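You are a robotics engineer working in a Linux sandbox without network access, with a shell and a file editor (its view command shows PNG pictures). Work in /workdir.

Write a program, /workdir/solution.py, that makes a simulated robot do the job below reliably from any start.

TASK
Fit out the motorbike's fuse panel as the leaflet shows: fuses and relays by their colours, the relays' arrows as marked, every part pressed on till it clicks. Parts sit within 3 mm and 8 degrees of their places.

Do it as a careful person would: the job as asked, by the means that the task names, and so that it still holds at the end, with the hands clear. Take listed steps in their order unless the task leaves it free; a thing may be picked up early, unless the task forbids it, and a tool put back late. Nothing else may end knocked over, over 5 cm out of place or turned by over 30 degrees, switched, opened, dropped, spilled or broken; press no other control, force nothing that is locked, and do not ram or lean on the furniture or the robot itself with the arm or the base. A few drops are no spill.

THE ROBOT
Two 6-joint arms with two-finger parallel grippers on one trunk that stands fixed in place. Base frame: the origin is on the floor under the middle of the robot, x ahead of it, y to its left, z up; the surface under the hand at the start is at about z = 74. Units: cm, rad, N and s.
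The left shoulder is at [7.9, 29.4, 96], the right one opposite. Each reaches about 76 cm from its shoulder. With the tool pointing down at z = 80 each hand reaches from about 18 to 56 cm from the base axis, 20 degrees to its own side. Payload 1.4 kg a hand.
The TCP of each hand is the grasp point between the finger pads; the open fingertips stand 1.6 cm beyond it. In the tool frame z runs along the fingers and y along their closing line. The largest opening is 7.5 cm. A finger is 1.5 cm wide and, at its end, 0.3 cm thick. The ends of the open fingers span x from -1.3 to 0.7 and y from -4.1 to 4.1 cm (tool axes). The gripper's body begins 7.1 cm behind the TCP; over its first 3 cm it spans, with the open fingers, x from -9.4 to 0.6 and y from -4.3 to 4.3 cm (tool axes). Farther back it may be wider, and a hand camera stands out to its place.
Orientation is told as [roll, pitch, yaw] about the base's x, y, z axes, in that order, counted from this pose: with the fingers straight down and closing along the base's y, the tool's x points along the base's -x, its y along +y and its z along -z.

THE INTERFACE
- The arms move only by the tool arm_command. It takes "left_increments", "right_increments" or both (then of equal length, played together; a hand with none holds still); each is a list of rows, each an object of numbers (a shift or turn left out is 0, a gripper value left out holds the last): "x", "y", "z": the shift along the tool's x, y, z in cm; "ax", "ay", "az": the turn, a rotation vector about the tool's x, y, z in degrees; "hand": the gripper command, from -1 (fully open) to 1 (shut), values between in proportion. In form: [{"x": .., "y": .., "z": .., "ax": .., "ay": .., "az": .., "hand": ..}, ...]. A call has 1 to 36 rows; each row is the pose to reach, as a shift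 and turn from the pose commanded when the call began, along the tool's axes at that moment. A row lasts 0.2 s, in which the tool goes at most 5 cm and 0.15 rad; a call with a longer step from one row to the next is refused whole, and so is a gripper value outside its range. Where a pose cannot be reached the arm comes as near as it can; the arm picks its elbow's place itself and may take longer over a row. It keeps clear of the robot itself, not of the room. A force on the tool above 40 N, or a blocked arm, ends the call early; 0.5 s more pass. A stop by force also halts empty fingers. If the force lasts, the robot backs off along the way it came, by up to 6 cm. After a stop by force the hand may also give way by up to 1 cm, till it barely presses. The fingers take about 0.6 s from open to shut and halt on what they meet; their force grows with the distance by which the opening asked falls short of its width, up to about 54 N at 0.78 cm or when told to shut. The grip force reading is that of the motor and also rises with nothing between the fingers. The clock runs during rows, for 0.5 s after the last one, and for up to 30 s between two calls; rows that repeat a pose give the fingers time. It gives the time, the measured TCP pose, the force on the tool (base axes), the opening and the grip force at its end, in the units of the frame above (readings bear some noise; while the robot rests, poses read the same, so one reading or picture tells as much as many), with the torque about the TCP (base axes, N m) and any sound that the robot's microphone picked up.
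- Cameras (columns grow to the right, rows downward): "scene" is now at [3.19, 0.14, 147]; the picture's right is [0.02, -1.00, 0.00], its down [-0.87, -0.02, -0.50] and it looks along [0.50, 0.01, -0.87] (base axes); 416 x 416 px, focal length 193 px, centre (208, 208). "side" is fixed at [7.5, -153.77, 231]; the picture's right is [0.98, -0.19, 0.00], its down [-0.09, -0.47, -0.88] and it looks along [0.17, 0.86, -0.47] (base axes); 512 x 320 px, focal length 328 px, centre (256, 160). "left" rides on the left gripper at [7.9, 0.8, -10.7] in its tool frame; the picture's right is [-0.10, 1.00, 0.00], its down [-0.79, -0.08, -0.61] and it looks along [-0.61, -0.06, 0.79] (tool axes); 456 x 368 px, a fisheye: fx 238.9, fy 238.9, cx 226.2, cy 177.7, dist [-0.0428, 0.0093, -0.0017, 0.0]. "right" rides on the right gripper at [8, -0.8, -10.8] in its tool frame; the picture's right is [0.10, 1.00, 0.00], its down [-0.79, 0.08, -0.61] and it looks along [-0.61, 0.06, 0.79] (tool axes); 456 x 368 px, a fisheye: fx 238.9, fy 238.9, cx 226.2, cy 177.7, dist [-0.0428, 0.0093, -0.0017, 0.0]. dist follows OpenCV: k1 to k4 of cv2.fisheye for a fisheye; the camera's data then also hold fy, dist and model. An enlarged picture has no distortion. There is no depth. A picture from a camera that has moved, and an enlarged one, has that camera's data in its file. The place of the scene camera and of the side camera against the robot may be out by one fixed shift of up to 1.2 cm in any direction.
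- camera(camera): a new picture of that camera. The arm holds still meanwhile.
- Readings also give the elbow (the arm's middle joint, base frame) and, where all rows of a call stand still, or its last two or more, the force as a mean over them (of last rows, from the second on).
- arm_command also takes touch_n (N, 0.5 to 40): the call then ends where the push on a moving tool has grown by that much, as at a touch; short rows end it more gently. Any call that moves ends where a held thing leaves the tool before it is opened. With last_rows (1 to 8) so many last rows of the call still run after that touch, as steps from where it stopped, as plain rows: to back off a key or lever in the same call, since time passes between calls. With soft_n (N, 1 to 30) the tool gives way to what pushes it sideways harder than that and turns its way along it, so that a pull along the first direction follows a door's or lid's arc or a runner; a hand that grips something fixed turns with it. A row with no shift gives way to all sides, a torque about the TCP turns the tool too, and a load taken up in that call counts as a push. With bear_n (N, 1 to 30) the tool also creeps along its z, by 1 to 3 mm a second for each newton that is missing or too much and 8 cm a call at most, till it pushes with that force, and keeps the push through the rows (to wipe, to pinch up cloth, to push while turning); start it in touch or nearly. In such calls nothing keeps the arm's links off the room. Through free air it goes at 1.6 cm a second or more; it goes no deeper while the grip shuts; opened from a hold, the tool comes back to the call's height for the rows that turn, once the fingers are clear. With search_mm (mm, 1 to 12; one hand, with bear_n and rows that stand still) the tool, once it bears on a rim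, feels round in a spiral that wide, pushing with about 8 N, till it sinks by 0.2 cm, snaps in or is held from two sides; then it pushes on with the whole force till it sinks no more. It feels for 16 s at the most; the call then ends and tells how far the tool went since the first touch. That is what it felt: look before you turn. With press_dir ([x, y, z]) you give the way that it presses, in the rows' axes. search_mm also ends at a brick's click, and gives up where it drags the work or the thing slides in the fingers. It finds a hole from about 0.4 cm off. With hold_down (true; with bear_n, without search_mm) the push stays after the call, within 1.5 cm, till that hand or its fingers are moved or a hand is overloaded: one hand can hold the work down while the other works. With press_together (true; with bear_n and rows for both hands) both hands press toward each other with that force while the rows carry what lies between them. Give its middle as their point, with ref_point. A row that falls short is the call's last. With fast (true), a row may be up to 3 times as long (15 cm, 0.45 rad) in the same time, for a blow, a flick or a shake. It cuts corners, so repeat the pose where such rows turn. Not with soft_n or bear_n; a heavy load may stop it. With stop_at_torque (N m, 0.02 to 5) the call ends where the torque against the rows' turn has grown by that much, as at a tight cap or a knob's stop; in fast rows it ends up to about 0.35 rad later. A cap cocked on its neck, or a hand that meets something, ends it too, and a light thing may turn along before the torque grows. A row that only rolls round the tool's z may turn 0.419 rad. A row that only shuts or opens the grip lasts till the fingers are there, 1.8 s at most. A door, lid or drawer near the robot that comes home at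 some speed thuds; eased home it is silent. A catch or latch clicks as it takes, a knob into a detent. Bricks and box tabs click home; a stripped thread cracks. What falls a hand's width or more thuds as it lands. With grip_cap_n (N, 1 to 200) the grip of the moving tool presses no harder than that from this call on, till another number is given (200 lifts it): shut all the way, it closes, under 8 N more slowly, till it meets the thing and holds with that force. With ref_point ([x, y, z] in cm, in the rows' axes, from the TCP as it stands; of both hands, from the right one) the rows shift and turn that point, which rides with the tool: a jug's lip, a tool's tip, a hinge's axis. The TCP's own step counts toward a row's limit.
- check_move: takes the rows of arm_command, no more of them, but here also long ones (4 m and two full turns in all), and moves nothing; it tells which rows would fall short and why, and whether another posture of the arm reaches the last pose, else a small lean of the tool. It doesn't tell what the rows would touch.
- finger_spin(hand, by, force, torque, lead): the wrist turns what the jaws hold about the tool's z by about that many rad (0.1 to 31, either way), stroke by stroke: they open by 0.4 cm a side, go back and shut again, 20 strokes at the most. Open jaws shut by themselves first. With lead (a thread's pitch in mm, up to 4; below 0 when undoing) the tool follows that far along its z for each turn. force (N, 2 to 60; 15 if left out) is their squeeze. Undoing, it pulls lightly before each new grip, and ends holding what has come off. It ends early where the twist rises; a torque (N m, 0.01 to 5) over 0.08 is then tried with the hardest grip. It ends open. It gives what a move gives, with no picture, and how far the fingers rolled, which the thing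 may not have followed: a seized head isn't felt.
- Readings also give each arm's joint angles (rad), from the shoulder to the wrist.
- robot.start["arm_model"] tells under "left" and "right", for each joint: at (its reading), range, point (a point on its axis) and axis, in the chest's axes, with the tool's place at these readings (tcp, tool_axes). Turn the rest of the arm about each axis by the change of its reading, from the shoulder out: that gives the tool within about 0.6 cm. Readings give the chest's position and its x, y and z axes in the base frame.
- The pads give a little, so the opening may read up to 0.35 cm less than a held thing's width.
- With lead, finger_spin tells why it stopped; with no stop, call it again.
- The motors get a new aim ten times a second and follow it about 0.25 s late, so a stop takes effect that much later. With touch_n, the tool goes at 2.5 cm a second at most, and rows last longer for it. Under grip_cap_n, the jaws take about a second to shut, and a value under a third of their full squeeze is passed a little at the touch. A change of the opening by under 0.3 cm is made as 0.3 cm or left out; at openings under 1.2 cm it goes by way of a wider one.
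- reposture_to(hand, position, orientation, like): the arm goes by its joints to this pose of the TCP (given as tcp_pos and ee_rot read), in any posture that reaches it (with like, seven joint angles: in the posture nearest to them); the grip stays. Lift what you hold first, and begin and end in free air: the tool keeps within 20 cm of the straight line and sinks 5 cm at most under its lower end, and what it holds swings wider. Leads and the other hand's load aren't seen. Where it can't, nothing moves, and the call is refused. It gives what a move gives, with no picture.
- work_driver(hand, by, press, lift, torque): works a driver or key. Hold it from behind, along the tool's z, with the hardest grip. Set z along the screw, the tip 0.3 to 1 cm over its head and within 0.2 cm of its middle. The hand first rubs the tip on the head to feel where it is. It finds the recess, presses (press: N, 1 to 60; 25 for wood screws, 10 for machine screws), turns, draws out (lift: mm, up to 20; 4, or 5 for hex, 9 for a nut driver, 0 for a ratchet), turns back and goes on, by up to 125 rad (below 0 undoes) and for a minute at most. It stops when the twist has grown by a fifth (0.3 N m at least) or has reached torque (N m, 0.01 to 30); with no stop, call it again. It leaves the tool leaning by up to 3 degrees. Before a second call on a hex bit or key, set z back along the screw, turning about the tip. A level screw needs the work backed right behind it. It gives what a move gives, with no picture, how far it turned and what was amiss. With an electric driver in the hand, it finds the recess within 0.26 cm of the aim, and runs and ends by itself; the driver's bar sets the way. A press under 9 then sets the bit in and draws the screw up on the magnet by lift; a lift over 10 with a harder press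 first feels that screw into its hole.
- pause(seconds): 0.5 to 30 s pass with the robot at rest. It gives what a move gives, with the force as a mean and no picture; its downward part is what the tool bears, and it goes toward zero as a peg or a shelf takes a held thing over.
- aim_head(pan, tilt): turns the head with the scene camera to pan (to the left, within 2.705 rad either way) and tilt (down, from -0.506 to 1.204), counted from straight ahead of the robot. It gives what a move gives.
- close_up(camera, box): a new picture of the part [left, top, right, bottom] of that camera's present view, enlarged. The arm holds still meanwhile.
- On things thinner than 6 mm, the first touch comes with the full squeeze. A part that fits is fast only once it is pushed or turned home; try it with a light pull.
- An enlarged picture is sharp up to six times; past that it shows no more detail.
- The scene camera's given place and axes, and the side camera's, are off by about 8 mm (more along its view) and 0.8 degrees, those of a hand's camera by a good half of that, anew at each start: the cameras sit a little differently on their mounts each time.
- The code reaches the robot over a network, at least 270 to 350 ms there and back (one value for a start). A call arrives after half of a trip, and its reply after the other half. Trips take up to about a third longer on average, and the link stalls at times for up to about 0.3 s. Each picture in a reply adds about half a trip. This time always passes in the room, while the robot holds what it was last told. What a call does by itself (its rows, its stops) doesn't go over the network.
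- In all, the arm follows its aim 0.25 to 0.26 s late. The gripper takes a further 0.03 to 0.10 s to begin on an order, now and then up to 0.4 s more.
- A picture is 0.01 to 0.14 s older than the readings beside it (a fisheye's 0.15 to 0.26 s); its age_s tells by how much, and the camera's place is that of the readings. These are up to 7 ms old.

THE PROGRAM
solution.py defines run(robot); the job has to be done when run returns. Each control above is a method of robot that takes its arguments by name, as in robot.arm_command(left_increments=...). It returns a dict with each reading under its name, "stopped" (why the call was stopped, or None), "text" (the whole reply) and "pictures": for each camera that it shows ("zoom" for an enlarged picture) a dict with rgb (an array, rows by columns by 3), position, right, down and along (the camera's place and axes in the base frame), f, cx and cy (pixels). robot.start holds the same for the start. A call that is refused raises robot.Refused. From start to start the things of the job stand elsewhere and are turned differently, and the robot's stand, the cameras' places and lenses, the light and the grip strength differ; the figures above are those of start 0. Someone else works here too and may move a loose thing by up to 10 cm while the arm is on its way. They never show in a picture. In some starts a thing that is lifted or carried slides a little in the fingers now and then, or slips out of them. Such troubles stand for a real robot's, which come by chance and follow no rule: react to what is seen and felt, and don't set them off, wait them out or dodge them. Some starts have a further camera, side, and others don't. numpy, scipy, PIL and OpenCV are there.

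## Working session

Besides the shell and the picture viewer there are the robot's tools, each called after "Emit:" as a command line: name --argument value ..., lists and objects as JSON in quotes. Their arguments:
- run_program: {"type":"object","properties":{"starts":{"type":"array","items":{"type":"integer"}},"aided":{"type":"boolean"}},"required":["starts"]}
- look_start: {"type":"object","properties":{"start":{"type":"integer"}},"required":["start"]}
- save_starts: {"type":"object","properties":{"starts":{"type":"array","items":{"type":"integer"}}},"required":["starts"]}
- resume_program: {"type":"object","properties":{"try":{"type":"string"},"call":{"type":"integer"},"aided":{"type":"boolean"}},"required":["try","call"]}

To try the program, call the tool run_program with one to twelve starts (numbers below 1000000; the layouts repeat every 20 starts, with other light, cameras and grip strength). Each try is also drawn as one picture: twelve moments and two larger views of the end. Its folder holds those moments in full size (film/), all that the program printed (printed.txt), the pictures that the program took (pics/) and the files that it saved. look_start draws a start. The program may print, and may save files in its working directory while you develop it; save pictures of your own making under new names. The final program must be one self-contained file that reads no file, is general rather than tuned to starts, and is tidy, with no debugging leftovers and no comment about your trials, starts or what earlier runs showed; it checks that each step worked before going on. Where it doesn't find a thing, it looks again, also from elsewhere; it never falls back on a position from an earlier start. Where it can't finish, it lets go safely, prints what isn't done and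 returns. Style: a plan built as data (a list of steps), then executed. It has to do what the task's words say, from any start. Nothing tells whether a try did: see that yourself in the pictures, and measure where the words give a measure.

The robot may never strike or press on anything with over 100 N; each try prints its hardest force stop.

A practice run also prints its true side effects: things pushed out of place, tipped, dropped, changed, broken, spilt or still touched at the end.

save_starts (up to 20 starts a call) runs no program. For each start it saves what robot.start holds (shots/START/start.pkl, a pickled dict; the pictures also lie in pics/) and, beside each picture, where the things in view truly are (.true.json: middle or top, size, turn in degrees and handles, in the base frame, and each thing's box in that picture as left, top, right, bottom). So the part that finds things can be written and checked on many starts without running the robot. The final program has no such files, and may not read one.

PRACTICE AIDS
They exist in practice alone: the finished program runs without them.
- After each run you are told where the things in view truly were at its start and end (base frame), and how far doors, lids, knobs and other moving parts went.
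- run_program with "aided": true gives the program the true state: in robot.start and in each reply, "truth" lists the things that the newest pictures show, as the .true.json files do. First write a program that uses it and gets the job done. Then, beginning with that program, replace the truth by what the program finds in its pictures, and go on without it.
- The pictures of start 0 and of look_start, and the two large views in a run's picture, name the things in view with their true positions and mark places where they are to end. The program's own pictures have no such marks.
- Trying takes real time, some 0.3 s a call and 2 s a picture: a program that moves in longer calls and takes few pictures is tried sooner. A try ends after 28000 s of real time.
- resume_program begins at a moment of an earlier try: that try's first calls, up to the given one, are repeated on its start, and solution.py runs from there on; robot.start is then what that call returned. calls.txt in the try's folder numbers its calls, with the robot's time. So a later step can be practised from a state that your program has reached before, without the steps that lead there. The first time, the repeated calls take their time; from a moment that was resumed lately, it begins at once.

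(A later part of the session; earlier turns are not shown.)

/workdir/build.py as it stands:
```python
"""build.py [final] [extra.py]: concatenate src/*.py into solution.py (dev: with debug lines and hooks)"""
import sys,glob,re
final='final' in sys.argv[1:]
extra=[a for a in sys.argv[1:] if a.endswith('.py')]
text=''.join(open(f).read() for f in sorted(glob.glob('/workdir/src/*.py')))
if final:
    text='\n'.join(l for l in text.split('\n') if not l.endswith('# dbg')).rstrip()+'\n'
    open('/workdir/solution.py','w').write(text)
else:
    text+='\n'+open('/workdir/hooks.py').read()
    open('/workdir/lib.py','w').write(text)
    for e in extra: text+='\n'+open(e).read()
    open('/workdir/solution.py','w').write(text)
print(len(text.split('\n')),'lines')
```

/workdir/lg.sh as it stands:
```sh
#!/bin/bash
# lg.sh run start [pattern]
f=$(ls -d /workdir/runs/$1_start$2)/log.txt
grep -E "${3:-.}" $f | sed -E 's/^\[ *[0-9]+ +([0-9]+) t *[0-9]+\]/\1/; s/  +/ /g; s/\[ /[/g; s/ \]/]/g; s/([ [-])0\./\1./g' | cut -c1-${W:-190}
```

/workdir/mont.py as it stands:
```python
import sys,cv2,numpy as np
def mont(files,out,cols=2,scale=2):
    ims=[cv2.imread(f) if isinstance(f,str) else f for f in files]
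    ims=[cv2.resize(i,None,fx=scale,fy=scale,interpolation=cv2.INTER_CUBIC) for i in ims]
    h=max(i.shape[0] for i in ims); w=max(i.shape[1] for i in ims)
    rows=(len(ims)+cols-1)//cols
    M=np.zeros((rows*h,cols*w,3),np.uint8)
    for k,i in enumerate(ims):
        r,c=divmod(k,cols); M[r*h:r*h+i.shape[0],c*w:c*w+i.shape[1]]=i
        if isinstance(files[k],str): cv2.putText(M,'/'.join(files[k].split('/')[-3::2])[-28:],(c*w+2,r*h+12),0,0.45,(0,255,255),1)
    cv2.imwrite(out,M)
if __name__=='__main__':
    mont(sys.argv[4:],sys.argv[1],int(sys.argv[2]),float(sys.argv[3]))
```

View /tmp/m.png

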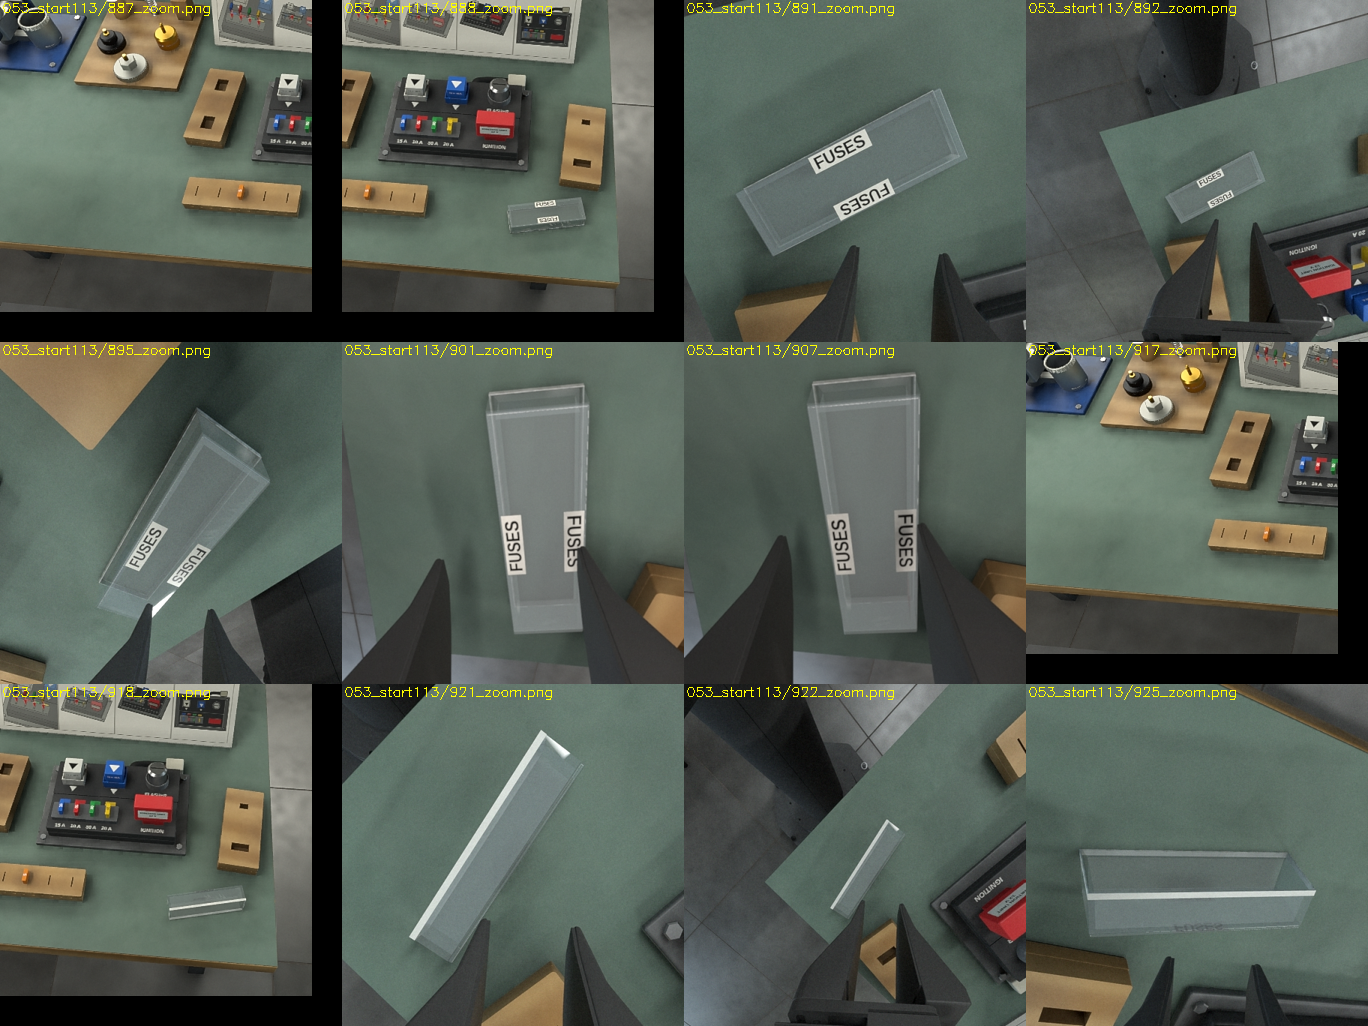

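```bash
cd /workdir && python3 build.py >/dev/null && cp final_053.py solution.py; cat runs/053_start113/pics/901_zoom.json; echo; cat src/c_vision.py; sed -n 55,70p src/d_models.py
```

```text
{"position": [34.96, 5.68, 90.9], "right": [0.9858, 0.1367, -0.0974], "down": [0.1673, -0.7529, 0.6365], "along": [0.0138, -0.6437, -0.7651], "f": 551.5, "cx": 222.3, "cy": 337.4, "age_s": 0.166}
# ---------------------------------------------------------------- fitting shapes to pictures

GRAZING = 0.3  # faces seen at a smaller cosine mirror the light instead of showing their colour


def chroma(rgb):
    r, g, b = rgb[..., 0], rgb[..., 1], rgb[..., 2]
    return np.stack([r - g, (r + g) / 2 - b], -1) / (r + g + b + 25)[..., None]


def likeness(rgb, paint):
    """How much colours look like a paint that has a hue."""
    c = chroma(rgb)
    strength = (c * HUE[paint]).sum(-1)
    return smooth(strength, 0.02, 0.12) * smooth(strength / (norm(c, axis=-1) + 1e-6), 0.7, 0.9)


def rate(inside, outside, step, inner, outer):
    """How well a step between two colours fits an edge between two paints, from 0 to 1."""
    rating = step ** 2 / (step ** 2 + (5 + 0.045 * (inside + outside).mean(-1)) ** 2)
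    glare = (inner == PAINT['glare']) | (outer == PAINT['glare'])
    for paint, own, other in ((inner, inside, outside), (outer, outside, inside)):
        hue = HUE[paint]
        stronger = smooth(((chroma(own) - chroma(other)) * hue).sum(-1), 0, 0.08)
        vivid = likeness(own, paint) * np.where((inner != outer) & ~glare, stronger, 1)
        plain = 1 - 0.9 * smooth(norm(chroma(own), axis=-1), 0.14, 0.3)
        rating = rating * np.where(hue.any(-1), vivid, np.where((paint > 0) & (paint != PAINT['glare']), plain, 1))
    sign = np.sign(RANK[inner] - RANK[outer]) * (RANK[inner] * RANK[outer] > 0)
    return rating * np.where(sign * (inside - outside).sum(-1) < 0, 0.1, 1)


class View:
    """An undistorted picture, its camera's pose, and the things that may hide others in it."""

    def __init__(self, picture, camera, gains=1.0):
        self.rgb = cv2.GaussianBlur((picture['rgb'] * gains).astype(np.float32), (0, 0), 0.7)
        self.f, self.c = picture['f'], np.array([picture['cx'], picture['cy']]) - 0.5
        self.camera, self.screens = camera, []
        self.size = np.array(self.rgb.shape[1::-1])

    def but(self, **changes):
        other = copy.copy(self)
        vars(other).update(changes)
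        return other

    def seen_from(self, T):
        """The same view with its poses told in another frame."""
        M = inv(T)
        return self.but(camera=M @ self.camera, screens=[(shape, M @ S) for shape, S in self.screens])

    def pixel(self, X):
        return X[..., :2] / np.maximum(X[..., 2:], 1e-3) * self.f + self.c

    def project(self, X):
        return self.pixel(apply(inv(self.camera), X))

    def ray(self, u):
        return unit(np.concatenate([(u - self.c) / self.f, np.ones(np.shape(u)[:-1] + (1,))], -1))

    def scale(self, X):
        return self.f / apply(inv(self.camera), X)[2]

    def sample(self, u):
        u = u.astype(np.float32).reshape(len(u), -1, 2)
        return cv2.remap(self.rgb, u[..., 0], u[..., 1], cv2.INTER_LINEAR, borderMode=cv2.BORDER_REPLICATE)

    def crop(self, X, half, size):
        """The part within half (cm) of a point, as a square picture of that size."""
        scale = size / (2 * half * self.scale(X))
        corner = self.project(X) - (size - 1) / 2 / scale
        rgb = cv2.GaussianBlur(self.rgb, (0, 0), 0.35 / scale) if scale < 0.7 else self.rgb
        rgb = cv2.warpAffine(rgb, np.c_[np.eye(2), -corner] * scale, (size, size), borderMode=cv2.BORDER_REPLICATE)
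        return self.but(rgb=rgb, f=self.f * scale, c=(self.c - corner) * scale, size=np.array([size, size]))

    def hidden(self, u, depth):
        return blocked(self.camera[:3, 3], self.ray(u) @ self.camera[:3, :3].T, depth, self.screens)

    def patches(self, shape, T, count=48):
        """Colour, solid and place of the shape's visible surface at a grid of pixels."""
        M = inv(T) @ self.camera
        u = np.clip(self.project(apply(T, shape.points)), 0, self.size - 1)
        u = np.stack(np.meshgrid(*np.linspace(u.min(0), u.max(0), count).T), -1).reshape(-1, 2)
        rays = self.ray(u) @ M[:3, :3].T
        depth, solid, normal = shape.cast(M[:3, 3], rays)
        seen = ((normal * rays).sum(1) < -GRAZING) & ~self.hidden(u, depth - 0.05)
        return self.sample(u)[seen, 0], solid[seen], M[:3, 3] + rays[seen] * depth[seen, None]


class Outline:
    """Points on those edges of a shape that a view should show."""

    def __init__(self, view, s, T, spacing):
        M = inv(view.camera) @ T
        eye = inv(M)[:3, 3]
        f1, f2 = (((eye - s.a) * n).sum(1) > 0 for n in (s.n1, s.n2))
        A, B = apply(M, s.a), apply(M, s.b)
        length = np.minimum(norm(view.pixel(A) - view.pixel(B), axis=1), 3000)
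        bend = (s.n1 * s.n2).sum(1)
        use = ((f1 != f2) | (f1 & (bend < 0.8))) & (length > 1.5) & (np.minimum(A[:, 2], B[:, 2]) > 1)
        count = np.where(use & (s.weight[s.owner] > 0), np.ceil(length / spacing), 0).astype(int)
        e = np.repeat(np.arange(len(count)), count)
        t = (np.arange(len(e)) - np.repeat(np.cumsum(count) - count, count) + 0.5) / count[e]
        X = s.a[e] + t[:, None] * (s.b - s.a)[e]
        along, outward = unit(s.b - s.a)[e], (s.n1 + s.n2)[e]
        side = unit(np.cross(along, X - eye))
        side *= np.where((side * outward).sum(1) < 0, -1, 1)[:, None]
        rounding = np.where((f1 != f2)[e, None], side, unit(outward)) - outward / (1.01 + bend)[e, None]
        u, depth = view.pixel(apply(M, X)), norm(X - eye, axis=1)
        n = unit(view.pixel(apply(M, X + 0.01 * along)) - u) @ [[0, 1], [-1, 0]]
        n *= np.where(((view.pixel(apply(M, X + 0.01 * side)) - u) * n).sum(1) < 0, -1, 1)[:, None]
        keep = np.flatnonzero(((u > 3) & (u < view.size - 4)).all(1))
        keep = keep[s.cast(eye, unit(X[keep] - eye))[0] > depth[keep] - 0.03]
        for pixels in (-4, 4):
            keep = keep[~view.hidden(u[keep] + pixels * n[keep], depth[keep] - 0.02)]
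        (_, k0, m0), (_, k1, m1) = (s.cast(eye, view.ray(u[keep] + k * n[keep]) @ M[:3, :3]) for k in (-1.2, 1.2))
        p0, p1 = (np.where(k < 0, 0, s.paint[k]) for k in (k0, k1))
        real = ((p0 != p1) | ((m0 * m1).sum(1) < 0.8)) & (p0 != PAINT['hidden']) & (p1 != PAINT['hidden'])
        p0, p1 = (np.where(HUE[p].any(1) & (np.abs((m * unit(X[keep] - eye)).sum(1)) < GRAZING), PAINT['glare'], p)
                  for p, m in ((p0, m0), (p1, m1)))
        keep = keep[real]
        self.view, self.n, self.inner, self.outer = view, n[keep], p0[real], p1[real]
        self.X = (X + s.radius[s.owner[e], None] * rounding)[keep]
        self.u = view.pixel(apply(M, self.X))
        share = np.minimum(length / np.maximum(count, 1) / spacing, 1) * s.weight[s.owner]
        self.weight = share[e[keep]] * np.where((self.inner == self.outer) | (self.inner == PAINT['glare']), 0.4, 1)

    def measure(self, reach):
        """Rate every offset along the normals as the place of the edge."""
        line = self.u[:, None] + np.arange(-reach - 3, reach + 4.0)[:, None] * self.n[:, None]
        tangent = (self.n @ [[0, 1], [-1, 0]])[:, None]
        rgb = sum(self.view.sample(line + k * tangent) for k in (-1.5, 0, 1.5)) / 3
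        step = norm(rgb[:, 2:] - rgb[:, :-2], axis=2)
        before, here, after = step[:, 1:-3], step[:, 2:-2], step[:, 3:-1]
        fraction = np.clip((after - before) / (2 * (2 * here - before - after) + 1e-6), -0.5, 0.5)
        self.offsets = np.arange(-reach, reach + 1.0) + fraction
        inside, outside = (rgb[:, :-6] + rgb[:, 1:-5]) / 2, (rgb[:, 5:-1] + rgb[:, 6:]) / 2
        peak = (here >= before) & (here > after) & ((line > 1) & (line < self.view.size - 2)).all(2)[:, 3:-3]
        self.rating = peak * rate(inside, outside, here, self.inner[:, None], self.outer[:, None])

    def match(self, moved, blur):
        """Where each edge lies if it is expected so many pixels on, how sure that is, and its best rating."""
        w = self.rating * np.exp(-0.5 * ((self.offsets - moved[:, None]) / blur) ** 2)
        total = w.sum(1)
        return (w * self.offsets).sum(1) / (total + 1e-9), total / (total + 0.25), w.max(1)

    def slopes(self, T):
        """How far the points have moved along their normals at a pose, and how that changes with the pose."""
        M = inv(self.view.camera) @ T
        X = apply(M, self.X)
        g = self.view.f / X[:, 2:] * np.c_[self.n, -(self.n * X[:, :2]).sum(1) / X[:, 2]] @ M[:3, :3]
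        return ((self.view.pixel(X) - self.u) * self.n).sum(1), np.c_[g, np.cross(self.X, g)]


class Fit:
    """The pose of a shape that best explains the edges in a view, given a prior pose with its covariance."""

    def __init__(self, view, shape, prior, cov, reach, start=None, spacing=7):
        T, info = prior if start is None else start, inv(cov)
        self.T, self.info, self.score, self.length = prior, info, 0.0, 0.0
        for r in [r for r in (reach, reach / 2.2) if r > 6] + [6, 4]:
            o = Outline(view, shape, T, spacing)
            if len(o.u) < 4:
                return
            o.measure(int(r * 1.3) + 1)
            for blur in np.geomspace(r / 1.7, max(r / 4.5, 1.0), 6):
                moved, J = o.slopes(T)
                place, sure, _ = o.match(moved, blur)
                w = sure * o.weight * spacing / 14 / blur ** 2
                H = info + (J.T * w) @ J
                T = T @ twist(1.25 * np.linalg.solve(H, info @ untwist(inv(T) @ prior) + J.T @ (w * (place - moved))))
        self.T, self.info, self.length = T, H, o.weight.sum() * spacing
        self.score = o.match(o.slopes(T)[0], 1.5)[2] @ o.weight * spacing / (self.length + 20)

    @property
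    def evidence(self):
        """The length of the edges that were found, less some of that of those that were not."""
        return (self.score - 0.3) * self.length


def best_fit(view, shape, prior, cov, radius, **more):
    """A fit that starts from several places across the line of sight, up to a radius (cm) from the prior."""
    pixels = radius * view.scale(apply(prior, shape.middle))
    starts = [(0, 0), *circle(0.65 * radius, 6)] if pixels > 16 else [(0, 0)]
    reach = min(max(pixels, 8), 14 + pixels / 5)
    fits = [Fit(view, shape, prior, cov, reach, shift(view.camera[:3, :2] @ s) @ prior, **more) for s in starts]
    return max(fits, key=lambda fit: fit.score)


def candidates(view, shape, poses, radius, count, pixels=56):
    """The best of some poses that share about one place, with their scores, each slid to where it fits."""
    half = 1.15 * shape.span + radius
    size = int(half * pixels / shape.span)
    small = view.crop(apply(poses[0], shape.middle), half, size)
    slide = int(radius * size / half / 2)
    grid = np.mgrid[:size, :size][::-1].transpose(1, 2, 0)
    ways, maps, found = circle(1, 16), {}, []

    def evidence(inner, outer, way):
        if (inner, outer, way) not in maps:
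            a, b, c, d = (small.sample(grid + k * ways[way]) for k in (-2, -1, 1, 2))
            step = norm(c - b, axis=-1)
            across = norm(small.sample(grid + ways[way - 4]) - small.sample(grid - ways[way - 4]), axis=-1)
            m = (rate(a, d, 0.7 * step, inner, outer) * smooth(step / (across + 1), 1.0, 2.2)).astype(np.float32)
            m = 0.4 * m + 0.4 * cv2.dilate(m, np.ones((3, 3))) + 0.2 * cv2.dilate(m, np.ones((5, 5)))
            maps[inner, outer, way] = np.pad(m, slide)
        return maps[inner, outer, way]

    for T in poses:
        o = Outline(small, shape, T, 4)
        way = np.round(np.arctan2(o.n[:, 1], o.n[:, 0]) * 8 / np.pi).astype(int) % 16
        total = np.zeros((2 * slide + 1, 2 * slide + 1), np.float32)
        for (x, y), w, *edge in zip(np.round(o.u).astype(int), o.weight, o.inner, o.outer, way):
            total += w * evidence(*edge)[y:y + 2 * slide + 1, x:x + 2 * slide + 1]
        y, x = np.unravel_index(total.argmax(), total.shape)
        X = apply(inv(small.camera) @ T, shape.middle)
        old, new = (small.camera[:3, :3] @ small.ray(small.pixel(X) + d) for d in ((0, 0), (x - slide, y - slide)))
        moved = norm(X) * (new * old[2] / new[2] - old) if old[2] < -0.3 else norm(X) * (new - old)
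        found.append((total.max() / (o.weight.sum() + 15), shift(moved) @ T))
    return sorted(found, key=lambda f: -f[0])[:count]


def agreement(view, shape, T):
    """How well the colours inside a shape's outline at a pose are its own, from 0 to 1."""
    rgb, solid, _ = view.patches(shape, T)
    paint, main = shape.paint[solid], shape.paint[0]
    rgb, paint = rgb[paint != PAINT['hidden']], paint[paint != PAINT['hidden']]
    if len(rgb) < 20 or main in VIVID and VIVID[np.argmax(HUE[VIVID] @ chroma(rgb[paint == main]).sum(0))] != main:
        return 0.0
    light = smooth(rgb.mean(1), 45, 90)
    plain = 1 - smooth(norm(chroma(rgb), axis=1), 0.1, 0.22)
    plain *= np.select([paint == PAINT['black'], paint == PAINT['white']], [1 - light, light], 1)
    own = np.where(HUE[paint].any(1), likeness(rgb, paint), plain)
    return np.average(own, weights=np.bincount(paint)[paint] ** -0.5)


def recognise(view, shape, guesses, doubt):
    """The score and pose of the best fit that starts from one of some candidates."""
    fits = [Fit(view, shape, T, doubt, min(0.3 * shape.span, 1.0) * view.scale(apply(T, shape.middle)))
            for _, T in guesses]
    found = [(fit.score * agreement(view, shape, fit.T), fit.T) for fit in fits]
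    return max(found, key=lambda f: f[0], default=(0, None))


class Belief:
    """A pose with its covariance."""

    def __init__(self, T, cov):
        self.T, self.cov = T, cov

    def moved(self, left=np.eye(4), right=np.eye(4), more=0.0):
        A = adjoint(inv(right))
        return Belief(left @ self.T @ right, A @ self.cov @ A.T + more)

    def inverse(self):
        A = adjoint(self.T)
        return Belief(inv(self.T), A @ self.cov @ A.T)

    def after(self, view, shape, radius, cm=0.02, degrees=0.3, start=None):
        """The belief once a view is taken in whose camera may be out by so much, and how well the shape fitted."""
        middle = apply(self.T, shape.middle)
        sight = middle - view.camera[:3, 3]
        axes = Rotation.align_vectors([sight @ self.T[:3, :3]], [EZ])[0].as_matrix()
        depth = np.hypot(cm, norm(sight) * (0.02 if shape.paint[0] == PAINT['metal'] else 0.012) / np.sqrt(shape.span))
        S = self.cov + spread((cm, cm, depth), degrees, pose(axes, shape.middle))
        fit = best_fit(view, shape, self.T, S, radius) if start is None else Fit(view, shape, self.T, S, 12, start)
        K = self.cov @ inv(S)
        return Belief(self.T @ twist(K @ untwist(inv(self.T) @ fit.T)), self.cov - K @ (S - inv(fit.info)) @ K.T), fit


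def consensus(views, shape, T):
    """How well one pose near T explains all of some views, by how long an outline, and the belief that they give."""
    centre = shift(shape.middle)
    belief, length = Belief(T, spread(0.6, 5, centre)), 0
    for k, view in enumerate(views):
        belief, fit = belief.after(view, shape, 0.7 if k else 0.2, 0.08)
        length += fit.length
    scores = [recognise(view, shape, [(0, belief.T)], spread(0.08, 0.6, centre))[0] for view in views]
    return np.mean(scores), length, belief



def ignition_shape():
    return Shape([box((0, 0, 1.8), (2.42, 5.6, 3.6), 'red', radius=0.15),
                  box((0, 0, -0.61), (1.22, 2.64, 1.22), 'white', radius=0.08)]
                 + [box((x, 0, 1.86), (0.02, 4.44, 1.83), 'white') for x in (-1.21, 1.21)])


def lid_shape():
    return Shape([box((0, 0, 1.2), (3.45, 10.9, 2.4), 'metal', weight=0.6)]
                 + [box((x, 0, 2.4), (0.83, 3.0, 0.02), 'grey', weight=2) for x in (-1.265, 1.265)])


ARROW = np.array([(-0.85, 0), (0.5, -0.9), (0.5, 0.9)])
PANEL = panel_shape()
STAND = Shape([box((0, 0, 1.25), (14, 6, 2.5), 'wood')])
LEAFLET = Shape([loft(*(level(SQUARE * (0.25, 21.5) + (0.25 + 0.554 * z, 0), z) for z in (0, 27.4)), 'hidden')])
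```

```bash
cd /workdir && python3 build.py
```

```text
2270 lines
```

Emit:
run_program --starts '[113]'

```text
start 113: the program ran to its end; ended at 2715 s after 1214 calls; force stops 0; side effects: none; picture: runs/054_start113/film.png
truly, at the start (base frame, cm): yellow blade fuse middle [39.6, 42.5, 74.3], turned 172.0 degrees; red blade fuse middle [39.0, 37.2, 74.3], turned 48.0 degrees; blue blade fuse middle [41.7, 21.4, 74.3], turned 144.0 degrees; green blade fuse middle [38.3, 10.3, 74.3], turned -171.0 degrees; white relay middle [48.8, 38.0, 75.4], turned 165.0 degrees; blue relay middle [48.3, 30.0, 77.4], turned 86.0 degrees; flasher can middle [57.3, -5.1, 75.5], turned -56.0 degrees; red ignition unit middle [46.1, -2.8, 76.4], turned -147.0 degrees; clear fuse lid middle [35.8, -4.3, 75.2], turned -78.0 degrees; orange blade fuse middle [36.5, 22.0, 76.3], turned -90.0 degrees; fuse stand middle [36.5, 22.0, 75.0], turned -90.0 degrees; relay stand middle [52.1, 29.8, 75.2], turned -94.0 degrees; flasher stand middle [48.7, -9.5, 75.2], turned -94.0 degrees; float chamber lid middle [58.7, 46.2, 77.2], turned -90.0 degrees; brass float middle [65.2, 41.5, 77.8], turned -90.0 degrees; carburettor parts board middle [65.5, 46.5, 77.0], turned -90.0 degrees
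truly, at the end (base frame, cm): yellow blade fuse middle [47.4, 11.1, 78.7], turned 90.0 degrees; red blade fuse middle [47.4, 15.9, 78.7], turned 90.0 degrees; blue blade fuse middle [33.6, 6.1, 74.3], turned 143.0 degrees; green blade fuse middle [47.4, 13.5, 78.7], turned -90.0 degrees; white relay middle [54.6, 17.5, 78.6], turned -90.0 degrees; blue relay middle [54.6, 10.9, 78.6], turned -91.0 degrees; flasher can middle [54.6, 4.1, 78.9], turned -90.0 degrees; red ignition unit middle [47.4, 4.1, 80.1], turned 90.0 degrees; clear fuse lid middle [36.0, -4.4, 75.7], turned -83.0 degrees; float chamber lid middle [58.7, 46.2, 77.2], turned -90.0 degrees; orange blade fuse middle [36.5, 22.0, 76.3], turned -90.0 degrees
Another try at the blue relay, because the blue relay has slid in the left hand.
Another try at the blue relay, because the hands do not see each other to pass the blue relay.
Another try at the flasher can, because the flasher can has slid in the right hand.
Another try at the ignition unit, because the left hand missed the ignition unit.
Another try at the blue fuse, because the left hand missed the blue fuse.
Another try at the blue fuse, because the blue fuse is not where it was seen.
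Another try at the blue fuse, because the blue fuse is not where it was seen.
Another try at the blue fuse, because the blue fuse is not where it was seen.
Another try at the blue fuse, because the blue fuse is not where it was seen.
Another try at the blue fuse, because the blue fuse cannot be grasped as it lies.
Another try at the blue fuse, because the blue fuse is nowhere to be seen.
Another try at the blue fuse, because the blue fuse is not where it was seen.
Another try at the blue fuse, because the blue fuse is not where it was seen.
Another try at the blue fuse, because the blue fuse is not where it was seen.
FAILED fit the blue fuse the blue fuse is not where it was seen
Another try at the lid, because the left hand missed the lid.
Another try at the lid, because the lid cannot be grasped as it lies.
Another try at the lid, because the lid cannot be grasped as it lies.
Another try at the lid, because the lid cannot be grasped as it lies.
Another try at the lid, because the lid cannot be grasped as it lies.
Another try at the lid, because the lid is not where it was seen.
Another try at the lid, because the lid cannot be grasped as it lies.
Another try at the lid, because the lid cannot be grasped as it lies.
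Another try at the lid, because the lid cannot be grasped as it lies.
Another try at the lid, because the lid cannot be grasped as it lies.
FAILED fit the lid the lid cannot be grasped as it lies
```

```bash
cd /workdir && cp final_053.py solution.py; W=170 ./lg.sh 054 113 "fingers|sight|panel|shut|settled|TROUBLE|SEATED|look|STOPPED" | cut -c1-170 | head -150; ls runs/054_start113/*fingers*.jpg
```

```text
0 ===== find the panel
7 panel .71 [51.18 10.78 73.55 .16 -.08 -.31]
12 fingers left .78 [-.55 .16 .26 .05 .16 -.2]
14 fingers left .78 [-.58 .15 .29 .08 .06 -.24]
17 sight left [.76 .76 .76] [-.72 .18 .02 -.37 1.04 2.29]
20 sight left [.72 .72 .72] [-.31 .42 -.79 .64 3.06 -.87]
23 sight left [.75 .75 .75] [.18 -.36 .34 -1.53 .51 .28]
26 sight left [.75 .75 .75] [-.6 .02 -.2 .81 .07 -.36]
29 sight left [.76 .76 .76] [.35 .13 .13 -.64 -.84 -.48]
32 sight left [.81 .81 .81] [.19 -.04 -.04 .23 -.16 -.47]
35 sight left [.81 .81 .81] [-.01 .13 .02 -.37 .76 .11]
38 sight left [.77 .77 .77] [.02 -.08 -. -.36 -.2 -.07]
42 fingers right .76 [-.03 .29 -.13 -.44 .75 -.05]
44 fingers right .77 [-.06 .29 -.09 -.48 .8 -.]
47 sight right [.84 .84 .18] [2. 1.42 2.42 3.3 -5.24 -.69]
50 sight right [.83 .83 .83] [.56 -.26 -.21 -.44 -.25 .08]
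53 sight right [.79 .79 .79] [-.65 .48 .17 -.03 -.32 .08]
56 sight right [.79 .79 .79] [.3 .14 1.77 .73 -.43 -.28]
59 sight right [.7 .7 .25] [.87 -2.05 1. -2.48 -.92 -1.45]
62 sight right [.69 .69 .69] [-.31 .28 .08 -.07 .04 -.38]
65 sight right [.78 .78 .78] [-.55 .3 .11 -.46 -.08 .09]
68 sight right [.77 .77 .77] [-.58 .35 -.2 .05 .67 .1]
84 look blue relay .67 1218 .91 [-2.84 19.47 3.27] [.02 .04 -.04 -.94 -.46 -.35]
87 look blue relay .65 1381 .93 [-2.83 19.51 3.25] [-.01 -.04 -.02 -.25 -.18 -.02]
94 settled [.05 -.1 .1 .19 -.04 .24] [-2. .2 .8]
95 shut left 2.7 2.8 [-4. .7 .6]
115 TROUBLE the blue relay has slid in the left hand 
138 settled [-.21 -.03 .13 .03 .04 .48] [2.9 .8 -.4]
139 shut right 2.73 2.8 [4. 2.1 -.2]
149 TROUBLE the hands do not see each other to pass the blue relay 
168 settled [.05 -.06 .1 .04 -.13 -.2] [.8 -1.1 -.6]
169 shut left 2.76 2.8 [1.2 -.4 .]
208 SEATED blue relay
222 look white relay .62 1570 .92 [-2.28 27.38 1.18] [-.11 -.04 -.08 1.17 .24 -.07]
225 look white relay .59 1762 .92 [-2.32 27.36 1.08] [-.02 .1 .03 .49 .14 .11]
233 settled [.03 -.03 .05 .05 -.2 -.04] [-1.5 -.5 -.9]
234 shut left 2.7 2.8 [.2 .4 -.1]
252 settled [.01 -.05 -.03 .02 .25 -.55] [-.6 -1.5 2.1]
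253 shut right 2.73 2.8 [-.6 -1.6 2.1]
281 settled [.01 -.04 .02 .2 -.08 -.15] [-1.9 . .9]
286 settled [-.07 -.03 -. .03 -.11 -.16] [1.4 1. -.7]
291 settled [-.17 -.03 .1 .18 -.27 -.] [-1. .2 -1.3]
292 shut left 2.73 2.8 [-1.3 1.5 .2]
331 SEATED white relay
345 look flasher can .77 1587 .97 [6.76 -16.32 1.63] [.11 -.16 -.21 -.33 .12 .05]
351 look flasher can .74 1565 .97 [6.66 -16.12 1.56] [.17 .07 -.15 -.12 -.18 .11]
359 settled [-.01 -.05 .04 .09 .07 .01] [-4. -2. .2]
360 shut right 2.85 3.0 [1.7 .7 1.7]
368 TROUBLE the flasher can has slid in the right hand 
392 settled [.01 -.01 -. .2 .04 .16] [-2.2 . .8]
393 shut left 2.85 3.0 [-.9 1.4 .3]
414 settled [-.13 -. .01 -.07 -.19 .33] [. .8 -.6]
415 shut right 2.85 3.0 [3.3 . -.4]
462 SEATED flasher can
477 look ignition unit .5 1740 .82 [-5.95 -14.04 2.76] [-.77 . .22 -1.46 1.21 -1.25]
483 look ignition unit .48 1948 .82 [-5.86 -14.2 2.58] [-.18 -.02 -.18 -.79 .14 .07]
491 settled [-.03 .1 .04 -.3 .02 .01] [-3.5 3.2 1.1]
492 shut left 2.45 5.6 [-3.3 4.9 13.7]
492 TROUBLE the left hand missed the ignition unit 
508 look ignition unit .69 1103 .98 [-4.76 -15.96 2.58] [.56 .33 .33 .26 .28 -.72]
514 look ignition unit .68 1032 .97 [-4.84 -16.18 2.48] [.21 .11 .08 .22 .1 -.7]
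518 settled [.01 -.08 -.04 .01 .36 -.1] [-.3 -.4 .1]
519 shut right 2.36 2.42 [1.6 1.9 1.7]
538 settled [-.03 .03 -.01 .21 .03 -.05] [-1.1 .3 1.8]
539 shut left 5.52 5.6 [.3 -.4 -.2]
578 SEATED ignition unit
591 look yellow fuse .7 1045 .93 [-11.6 32.02 .18] [-.18 .04 .02 .98 -.27 -.03]
596 look yellow fuse .65 1166 .92 [-11.58 31.95 .14] [.06 .05 .03 . .01 .06]
600 settled [.08 -.07 -.1 .03 .41 -.27] [.1 -.2 9.6]
601 shut left 1.77 1.87 [-1.6 -.8 6.2]
625 settled [-.06 .14 .02 -.4 -.17 .08] [-.3 -.9 .9]
626 shut right .43 .5 [.1 -.8 .3]
668 SEATED yellow fuse
683 look green fuse .69 1019 .98 [-13.17 -.53 -.04] [.42 .5 -.48 .32 -.05 -.37]
689 look green fuse .66 1211 .96 [-13.37 -.62 -.04] [.05 .01 -.21 -.38 -.19 .03]
692 settled [.07 -.14 -.28 -.04 .28 -.13] [.6 2.6 6.8]
693 shut right 1.77 1.87 [-3.8 -3.9 4.7]
715 settled [.02 -.09 -.05 -.09 .07 -.34] [-.5 . .9]
716 shut left .43 .5 [-.7 -.3 2.1]
751 SEATED green fuse
763 look red fuse .81 870 .99 [-12.21 26.71 .24] [.03 .03 -.12 3.29 -.31 .5]
768 look red fuse .8 1015 .98 [-12.22 26.68 .16] [-.01 .08 .03 1.17 .11 .19]
772 settled [.08 -.05 .05 -.25 .4 .25] [-1.9 -.2 7.]
773 shut left 1.77 1.87 [2.4 .9 8.6]
791 settled [-.01 .03 .03 -.11 -.13 .07] [-2.3 -1.9 1.]
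792 shut right .43 .5 [-.6 -.3 .4]
844 SEATED red fuse
858 look blue fuse .76 894 .99 [-9.42 10.86 .3] [-.2 .1 .02 -.85 .06 .57]
861 look blue fuse .7 1045 .99 [-9.4 10.92 .29] [-.07 .02 -.02 -.3 .14 .35]
863 settled [.12 -.04 -.57 .71 .74 .13] [-4.6 -1.7 14.5]
864 shut left .0 1.88 [-2.8 -4.2 11.5]
864 TROUBLE the left hand missed the blue fuse 
879 look blue fuse .67 1008 .96 [-9.48 10.76 .3] [-.08 .05 .03 .59 .11 -.05]
882 look blue fuse .63 1159 .93 [-9.46 10.82 .24] [-.06 .06 -.02 -.24 -.14 .11]
888 settled [.1 -.06 -.16 .13 .36 .05] [2. .7 7.2]
889 shut left 1.77 1.87 [-1.4 1.1 6.8]
912 look blue fuse .27 970 .66 [-17.86 -4.63 .35] [.25 .11 -.21 -.02 -.14 -.06]
912 TROUBLE the blue fuse is not where it was seen 
927 look blue fuse .27 966 .66 [-17.84 -4.64 .32] [.25 .15 -.17 .37 -.23 -.03]
927 TROUBLE the blue fuse is not where it was seen 
942 look blue fuse .27 979 .66 [-17.86 -4.68 .34] [.36 .13 -.19 .01 -.21 -.06]
942 TROUBLE the blue fuse is not where it was seen 
957 look blue fuse .27 974 .66 [-17.79 -4.6 .39] [.24 .15 -.15 -.1 -.09 -.05]
957 TROUBLE the blue fuse is not where it was seen 
986 TROUBLE the blue fuse cannot be grasped as it lies 
1007 TROUBLE the blue fuse is nowhere to be seen 
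1022 look blue fuse .28 944 .66 [-17.83 -4.61 .35] [.28 .13 -.21 .07 -.16 .08]
1022 TROUBLE the blue fuse is not where it was seen 
1037 look blue fuse .26 984 .66 [-17.81 -4.63 .4] [.26 .14 -.16 -.62 .05 -.12]
1037 TROUBLE the blue fuse is not where it was seen 
1052 look blue fuse .27 980 .66 [-17.85 -4.65 .34] [.33 .16 -.18 -.03 -.19 -.04]
1052 TROUBLE the blue fuse is not where it was seen 
1067 look blue fuse .26 978 .65 [-17.81 -4.59 .36] [.23 .12 -.2 -.24 .01 -.21]
1067 TROUBLE the blue fuse is not where it was seen 
1081 look lid .34 1655 1.0 [-17.51 -15.45 1.52] [.59 -.08 .17 -.55 .23 .01]
1083 look lid .3 1725 1.0 [-17.7 -15.52 1.6] [.2 .02 .07 -.22 .42 -.09]
1089 settled [.12 .09 -1.54 -1.03 1.38 -.27] [-3.6 .3 21.9]
1090 shut left .0 3.45 [-.6 -.5 1.5]
1090 TROUBLE the left hand missed the lid 
1102 TROUBLE the lid cannot be grasped as it lies 
1115 TROUBLE the lid cannot be grasped as it lies 
1125 TROUBLE the lid cannot be grasped as it lies 
1138 TROUBLE the lid cannot be grasped as it lies 
1155 look lid .24 896 1.0 [-16.24 -15.21 2.98] [.33 .04 -.13 .11 .07 .37]
1161 look lid .19 915 1.0 [-16.28 -15.28 3.09] [.13 .06 .01 -.22 -.95 -.4]
1161 TROUBLE the lid is not where it was seen 
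1173 TROUBLE the lid cannot be grasped as it lies 
1183 TROUBLE the lid cannot be grasped as it lies 
1193 TROUBLE the lid cannot be grasped as it lies 
1203 TROUBLE the lid cannot be grasped as it lies 
1213 TROUBLE the lid cannot be grasped as it lies 
runs/054_start113/d003_fingers.jpg
runs/054_start113/d004_fingers.jpg
runs/054_start113/d013_fingers.jpg
runs/054_start113/d014_fingers.jpg
```

```bash
cd /workdir && cat picsat.py; W=200 ./lg.sh 054 113 | awk '($1>=889 && $1<=915) || ($1>=1067 && $1<=1102) || ($1>=462 && $1<=492)' | cut -c1-200; ls runs/054_start113/*look*.jpg | tr '\n' ' '
```

```text
"""picsat.py RUN START call tagregex n : names of the last n pictures logged up to that call (pictures and log lines pair up by order)"""
import sys,re,glob
def pics(run,s,call,tag,n):
    d='/workdir/runs/%s_start%s'%(run,s); out=[]
    for t in tag.split('|'):
        fs=sorted(glob.glob(d+'/d*_%s.jpg'%t)); k=sum(1 for l in open(d+'/log.txt') if (m:=re.match(r'\[ *\d+ +(\d+) t *\d+\] %s '%t,l)) and int(m[1])<=int(call))
        out+=fs[:k]
    return sorted(out)[-int(n):]
if __name__=='__main__': print(' '.join(pics(*sys.argv[1:])))
462 socket right .66 3178 [1.13 .17 .35] [-.06 -.53 -.11]
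462 check flasher can .87 617 [-.04 .01 .01 .31 -.16 -.14] True
462 SEATED flasher can
462 checkpoint flasher can
462 ===== fit the ignition unit
465 leaflet 83.67 [15.15 . . . . -1.3] 2.5
468 identify ignition unit .76 [.02 -.01 1.]
469 identify lid .9 [. . 1.]
469 stand flasher stand .51 [-.03 .7 -. . . -.41]
472 identify ignition unit .87 [.05 -.01 1.]
472 confirm ignition unit [.8 .82] [-6.35 -13.41 2.54] [.06 .03 1.]
472 chain ignition unit 1.1 [('left', [-.2, .0, -1.0], [.0, -1.0, .0], [.3, -.0, .8])] []
477 look ignition unit .5 1740 .82 [-5.95 -14.04 2.76] [-.77 . .22 -1.46 1.21 -1.25]
483 look ignition unit .48 1948 .82 [-5.86 -14.2 2.58] [-.18 -.02 -.18 -.79 .14 .07]
491 settled [-.03 .1 .04 -.3 .02 .01] [-3.5 3.2 1.1]
492 shut left 2.45 5.6 [-3.3 4.9 13.7]
492 TROUBLE the left hand missed the ignition unit 
889 shut left 1.77 1.87 [-1.4 1.1 6.8]
891 track blue fuse .62 773 [.01 .01 .03 -.55 -.24 -.75]
891 chain blue fuse inf [] []
891 chain blue fuse inf [] []
891 chain blue fuse 6.02 [('right', [.0, .9, .4], [-1.0, .0, .0], [.0, .3, -.3]), ('left', [-.1, .0, -1.0], [.0, -1.0, .0], [.2, -.0, .7])] [1.8]
891 chain blue fuse 3.83 [('right', [.0, 1.0, .0], [1.0, .0, .0], [.0, .3, .3]), ('left', [-.1, .0, -1.0], [.0, -1.0, .0], [.2, -.0, .7])] [1.8]
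891 resting blue fuse [5.47 3.59] [.79 -.62 . -17.68 -4.35 .42] .12
900 leaflet 83.74 [15.15 . . . . -1.3] 2.5
903 identify blue fuse .85 [.8 -.6 -.02]
904 identify lid .87 [.04 -.03 1.]
907 identify blue fuse .73 [.8 -.6 -.01]
907 confirm blue fuse [.79 .51 .79 .5] [-17.55 -4.56 .46] [.8 -.6 -.01]
907 chain blue fuse 3.89 [('right', [.0, 1.0, .1], [1.0, .0, .0], [.0, .3, .2]), ('left', [.0, .0, -1.0], [.0, -1.0, .0], [.2, -.0, .8])] [1.9]
912 look blue fuse .27 970 .66 [-17.86 -4.63 .35] [.25 .11 -.21 -.02 -.14 -.06]
912 TROUBLE the blue fuse is not where it was seen 
915 leaflet 83.72 [15.15 . . . . -1.3] 2.5
915 spot blue fuse .45 [-17.4 -4.41 .29]
1067 look blue fuse .26 978 .65 [-17.81 -4.59 .36] [.23 .12 -.2 -.24 .01 -.21]
1067 TROUBLE the blue fuse is not where it was seen 
1067 FAILED fit the blue fuse the blue fuse is not where it was seen
1068 ===== fit the lid
1070 leaflet 83.68 [15.15 . . . . -1.3] 2.5
1070 spot blue fuse .5 None
1070 spot blue fuse .12 None
1073 identify lid .92 [.03 .01 1.]
1074 stand flasher stand .62 [.55 -.12 . -. . .27]
1077 identify lid .89 [.04 .03 1.]
1077 confirm lid [.89 .89] [-16.93 -15.4 1.33] [.04 .02 1.]
1077 chain lid 1.29 [('left', [.0, .1, -1.0], [-1.0, .0, .0], [-.0, -.5, .4])] []
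1081 look lid .34 1655 1.0 [-17.51 -15.45 1.52] [.59 -.08 .17 -.55 .23 .01]
1083 look lid .3 1725 1.0 [-17.7 -15.52 1.6] [.2 .02 .07 -.22 .42 -.09]
1089 settled [.12 .09 -1.54 -1.03 1.38 -.27] [-3.6 .3 21.9]
1090 shut left .0 3.45 [-.6 -.5 1.5]
1090 TROUBLE the left hand missed the lid 
1095 leaflet 83.79 [15.15 . . . . -1.3] 2.5
1095 spot blue fuse .5 None
1095 spot lid .45 [-14.56 -14.87 1.22]
1095 spot blue fuse .12 None
1098 identify lid .4 [-.59 -.05 .8]
1098 leaning .78 [-.99 -.12 .05]
1099 stand flasher stand .65 [.05 -.11 -. . . .28]
1102 identify lid .29 [-.02 .06 1.]
1102 leaning .73 [-.99 -.12 .03]
1102 confirm lid [.59 .6] [-14.59 -14.91 2.77] [-.99 -.13 .03]
1102 chain lid inf [] []
1102 chain lid inf [] []
1102 awkward left 72.55 -2.77 [. -207.02 .73 .02 32.97 3.98] 63.09
1102 awkward right inf -4.9 [. -180. .35 -.32 . .] 91.61
1102 TROUBLE the lid cannot be grasped as it lies 
runs/054_start113/d028_look.jpg runs/054_start113/d029_look.jpg runs/054_start113/d080_look.jpg runs/054_start113/d081_look.jpg runs/054_start113/d114_look.jpg runs/054_start113/d115_look.jpg runs/054_start113/d156_look.jpg runs/054_start113/d157_look.jpg runs/054_start113/d162_look.jpg runs/054_start113/d163_look.jpg runs/054_start113/d188_look.jpg runs/054_start113/d189_look.jpg runs/054_start113/d214_look.jpg runs/054_start113/d215_look.jpg runs/054_start113/d239_look.jpg runs/054_start113/d240_look.jpg runs/054_start113/d265_look.jpg runs/054_start113/d266_look.jpg runs/054_start113/d271_look.jpg runs/054_start113/d272_look.jpg runs/054_start113/d278_look.jpg runs/054_start113/d283_look.jpg runs/054_start113/d288_look.jpg runs/054_start113/d293_look.jpg runs/054_start113/d314_look.jpg runs/054_start113/d319_look.jpg runs/054_start113/d324_look.jpg runs/054_start113/d329_look.jpg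 runs/054_start113/d334_look.jpg runs/054_start113/d335_look.jpg runs/054_start113/d359_look.jpg runs/054_start113/d360_look.jpg 
```

```bash
cd /workdir && D=runs/054_start113; python3 mont.py /tmp/m.png 3 0.9 $D/d{156,157,278,283,334,335}_look.jpg; grep -h " look " runs/04[3-9]*/log.txt runs/051*/log.txt | python3 -c "
import sys,re,numpy as np,collections
D=collections.defaultdict(list)
for l in sys.stdin:
    m=re.search(r'\] look ([a-z ]+) ([\d.]+) (\d+) ([\d.]+) \[([^\]]*)\] \[([^\]]*)\]',l)
    if m: D[m[1].split()[-1]].append((float(m[2]),np.linalg.norm(np.array(m[6].split(),float)[:3])))
for k,v in D.items():
    v=np.array(v); print(k,len(v),'score',np.percentile(v[:,0],[1,5,10,25,50]),'move',np.percentile(v[:,1],[50,90,95,99]).round(2))
"
```

```text
can 106 score [0.236 0.59  0.615 0.69  0.74 ] move [0.14 0.27 0.34 0.68]
relay 216 score [0.49 0.55 0.57 0.61 0.67] move [0.13 0.26 0.33 0.59]
unit 108 score [0.6414 0.76   0.77   0.8075 0.85  ] move [0.15 0.28 0.31 0.5 ]
fuse 450 score [0.4143 0.61   0.65   0.7    0.75  ] move [0.12 0.22 0.28 0.49]
lid 94 score [0.4937 0.5365 0.55   0.58   0.61  ] move [0.13 0.37 0.47 0.59]
```

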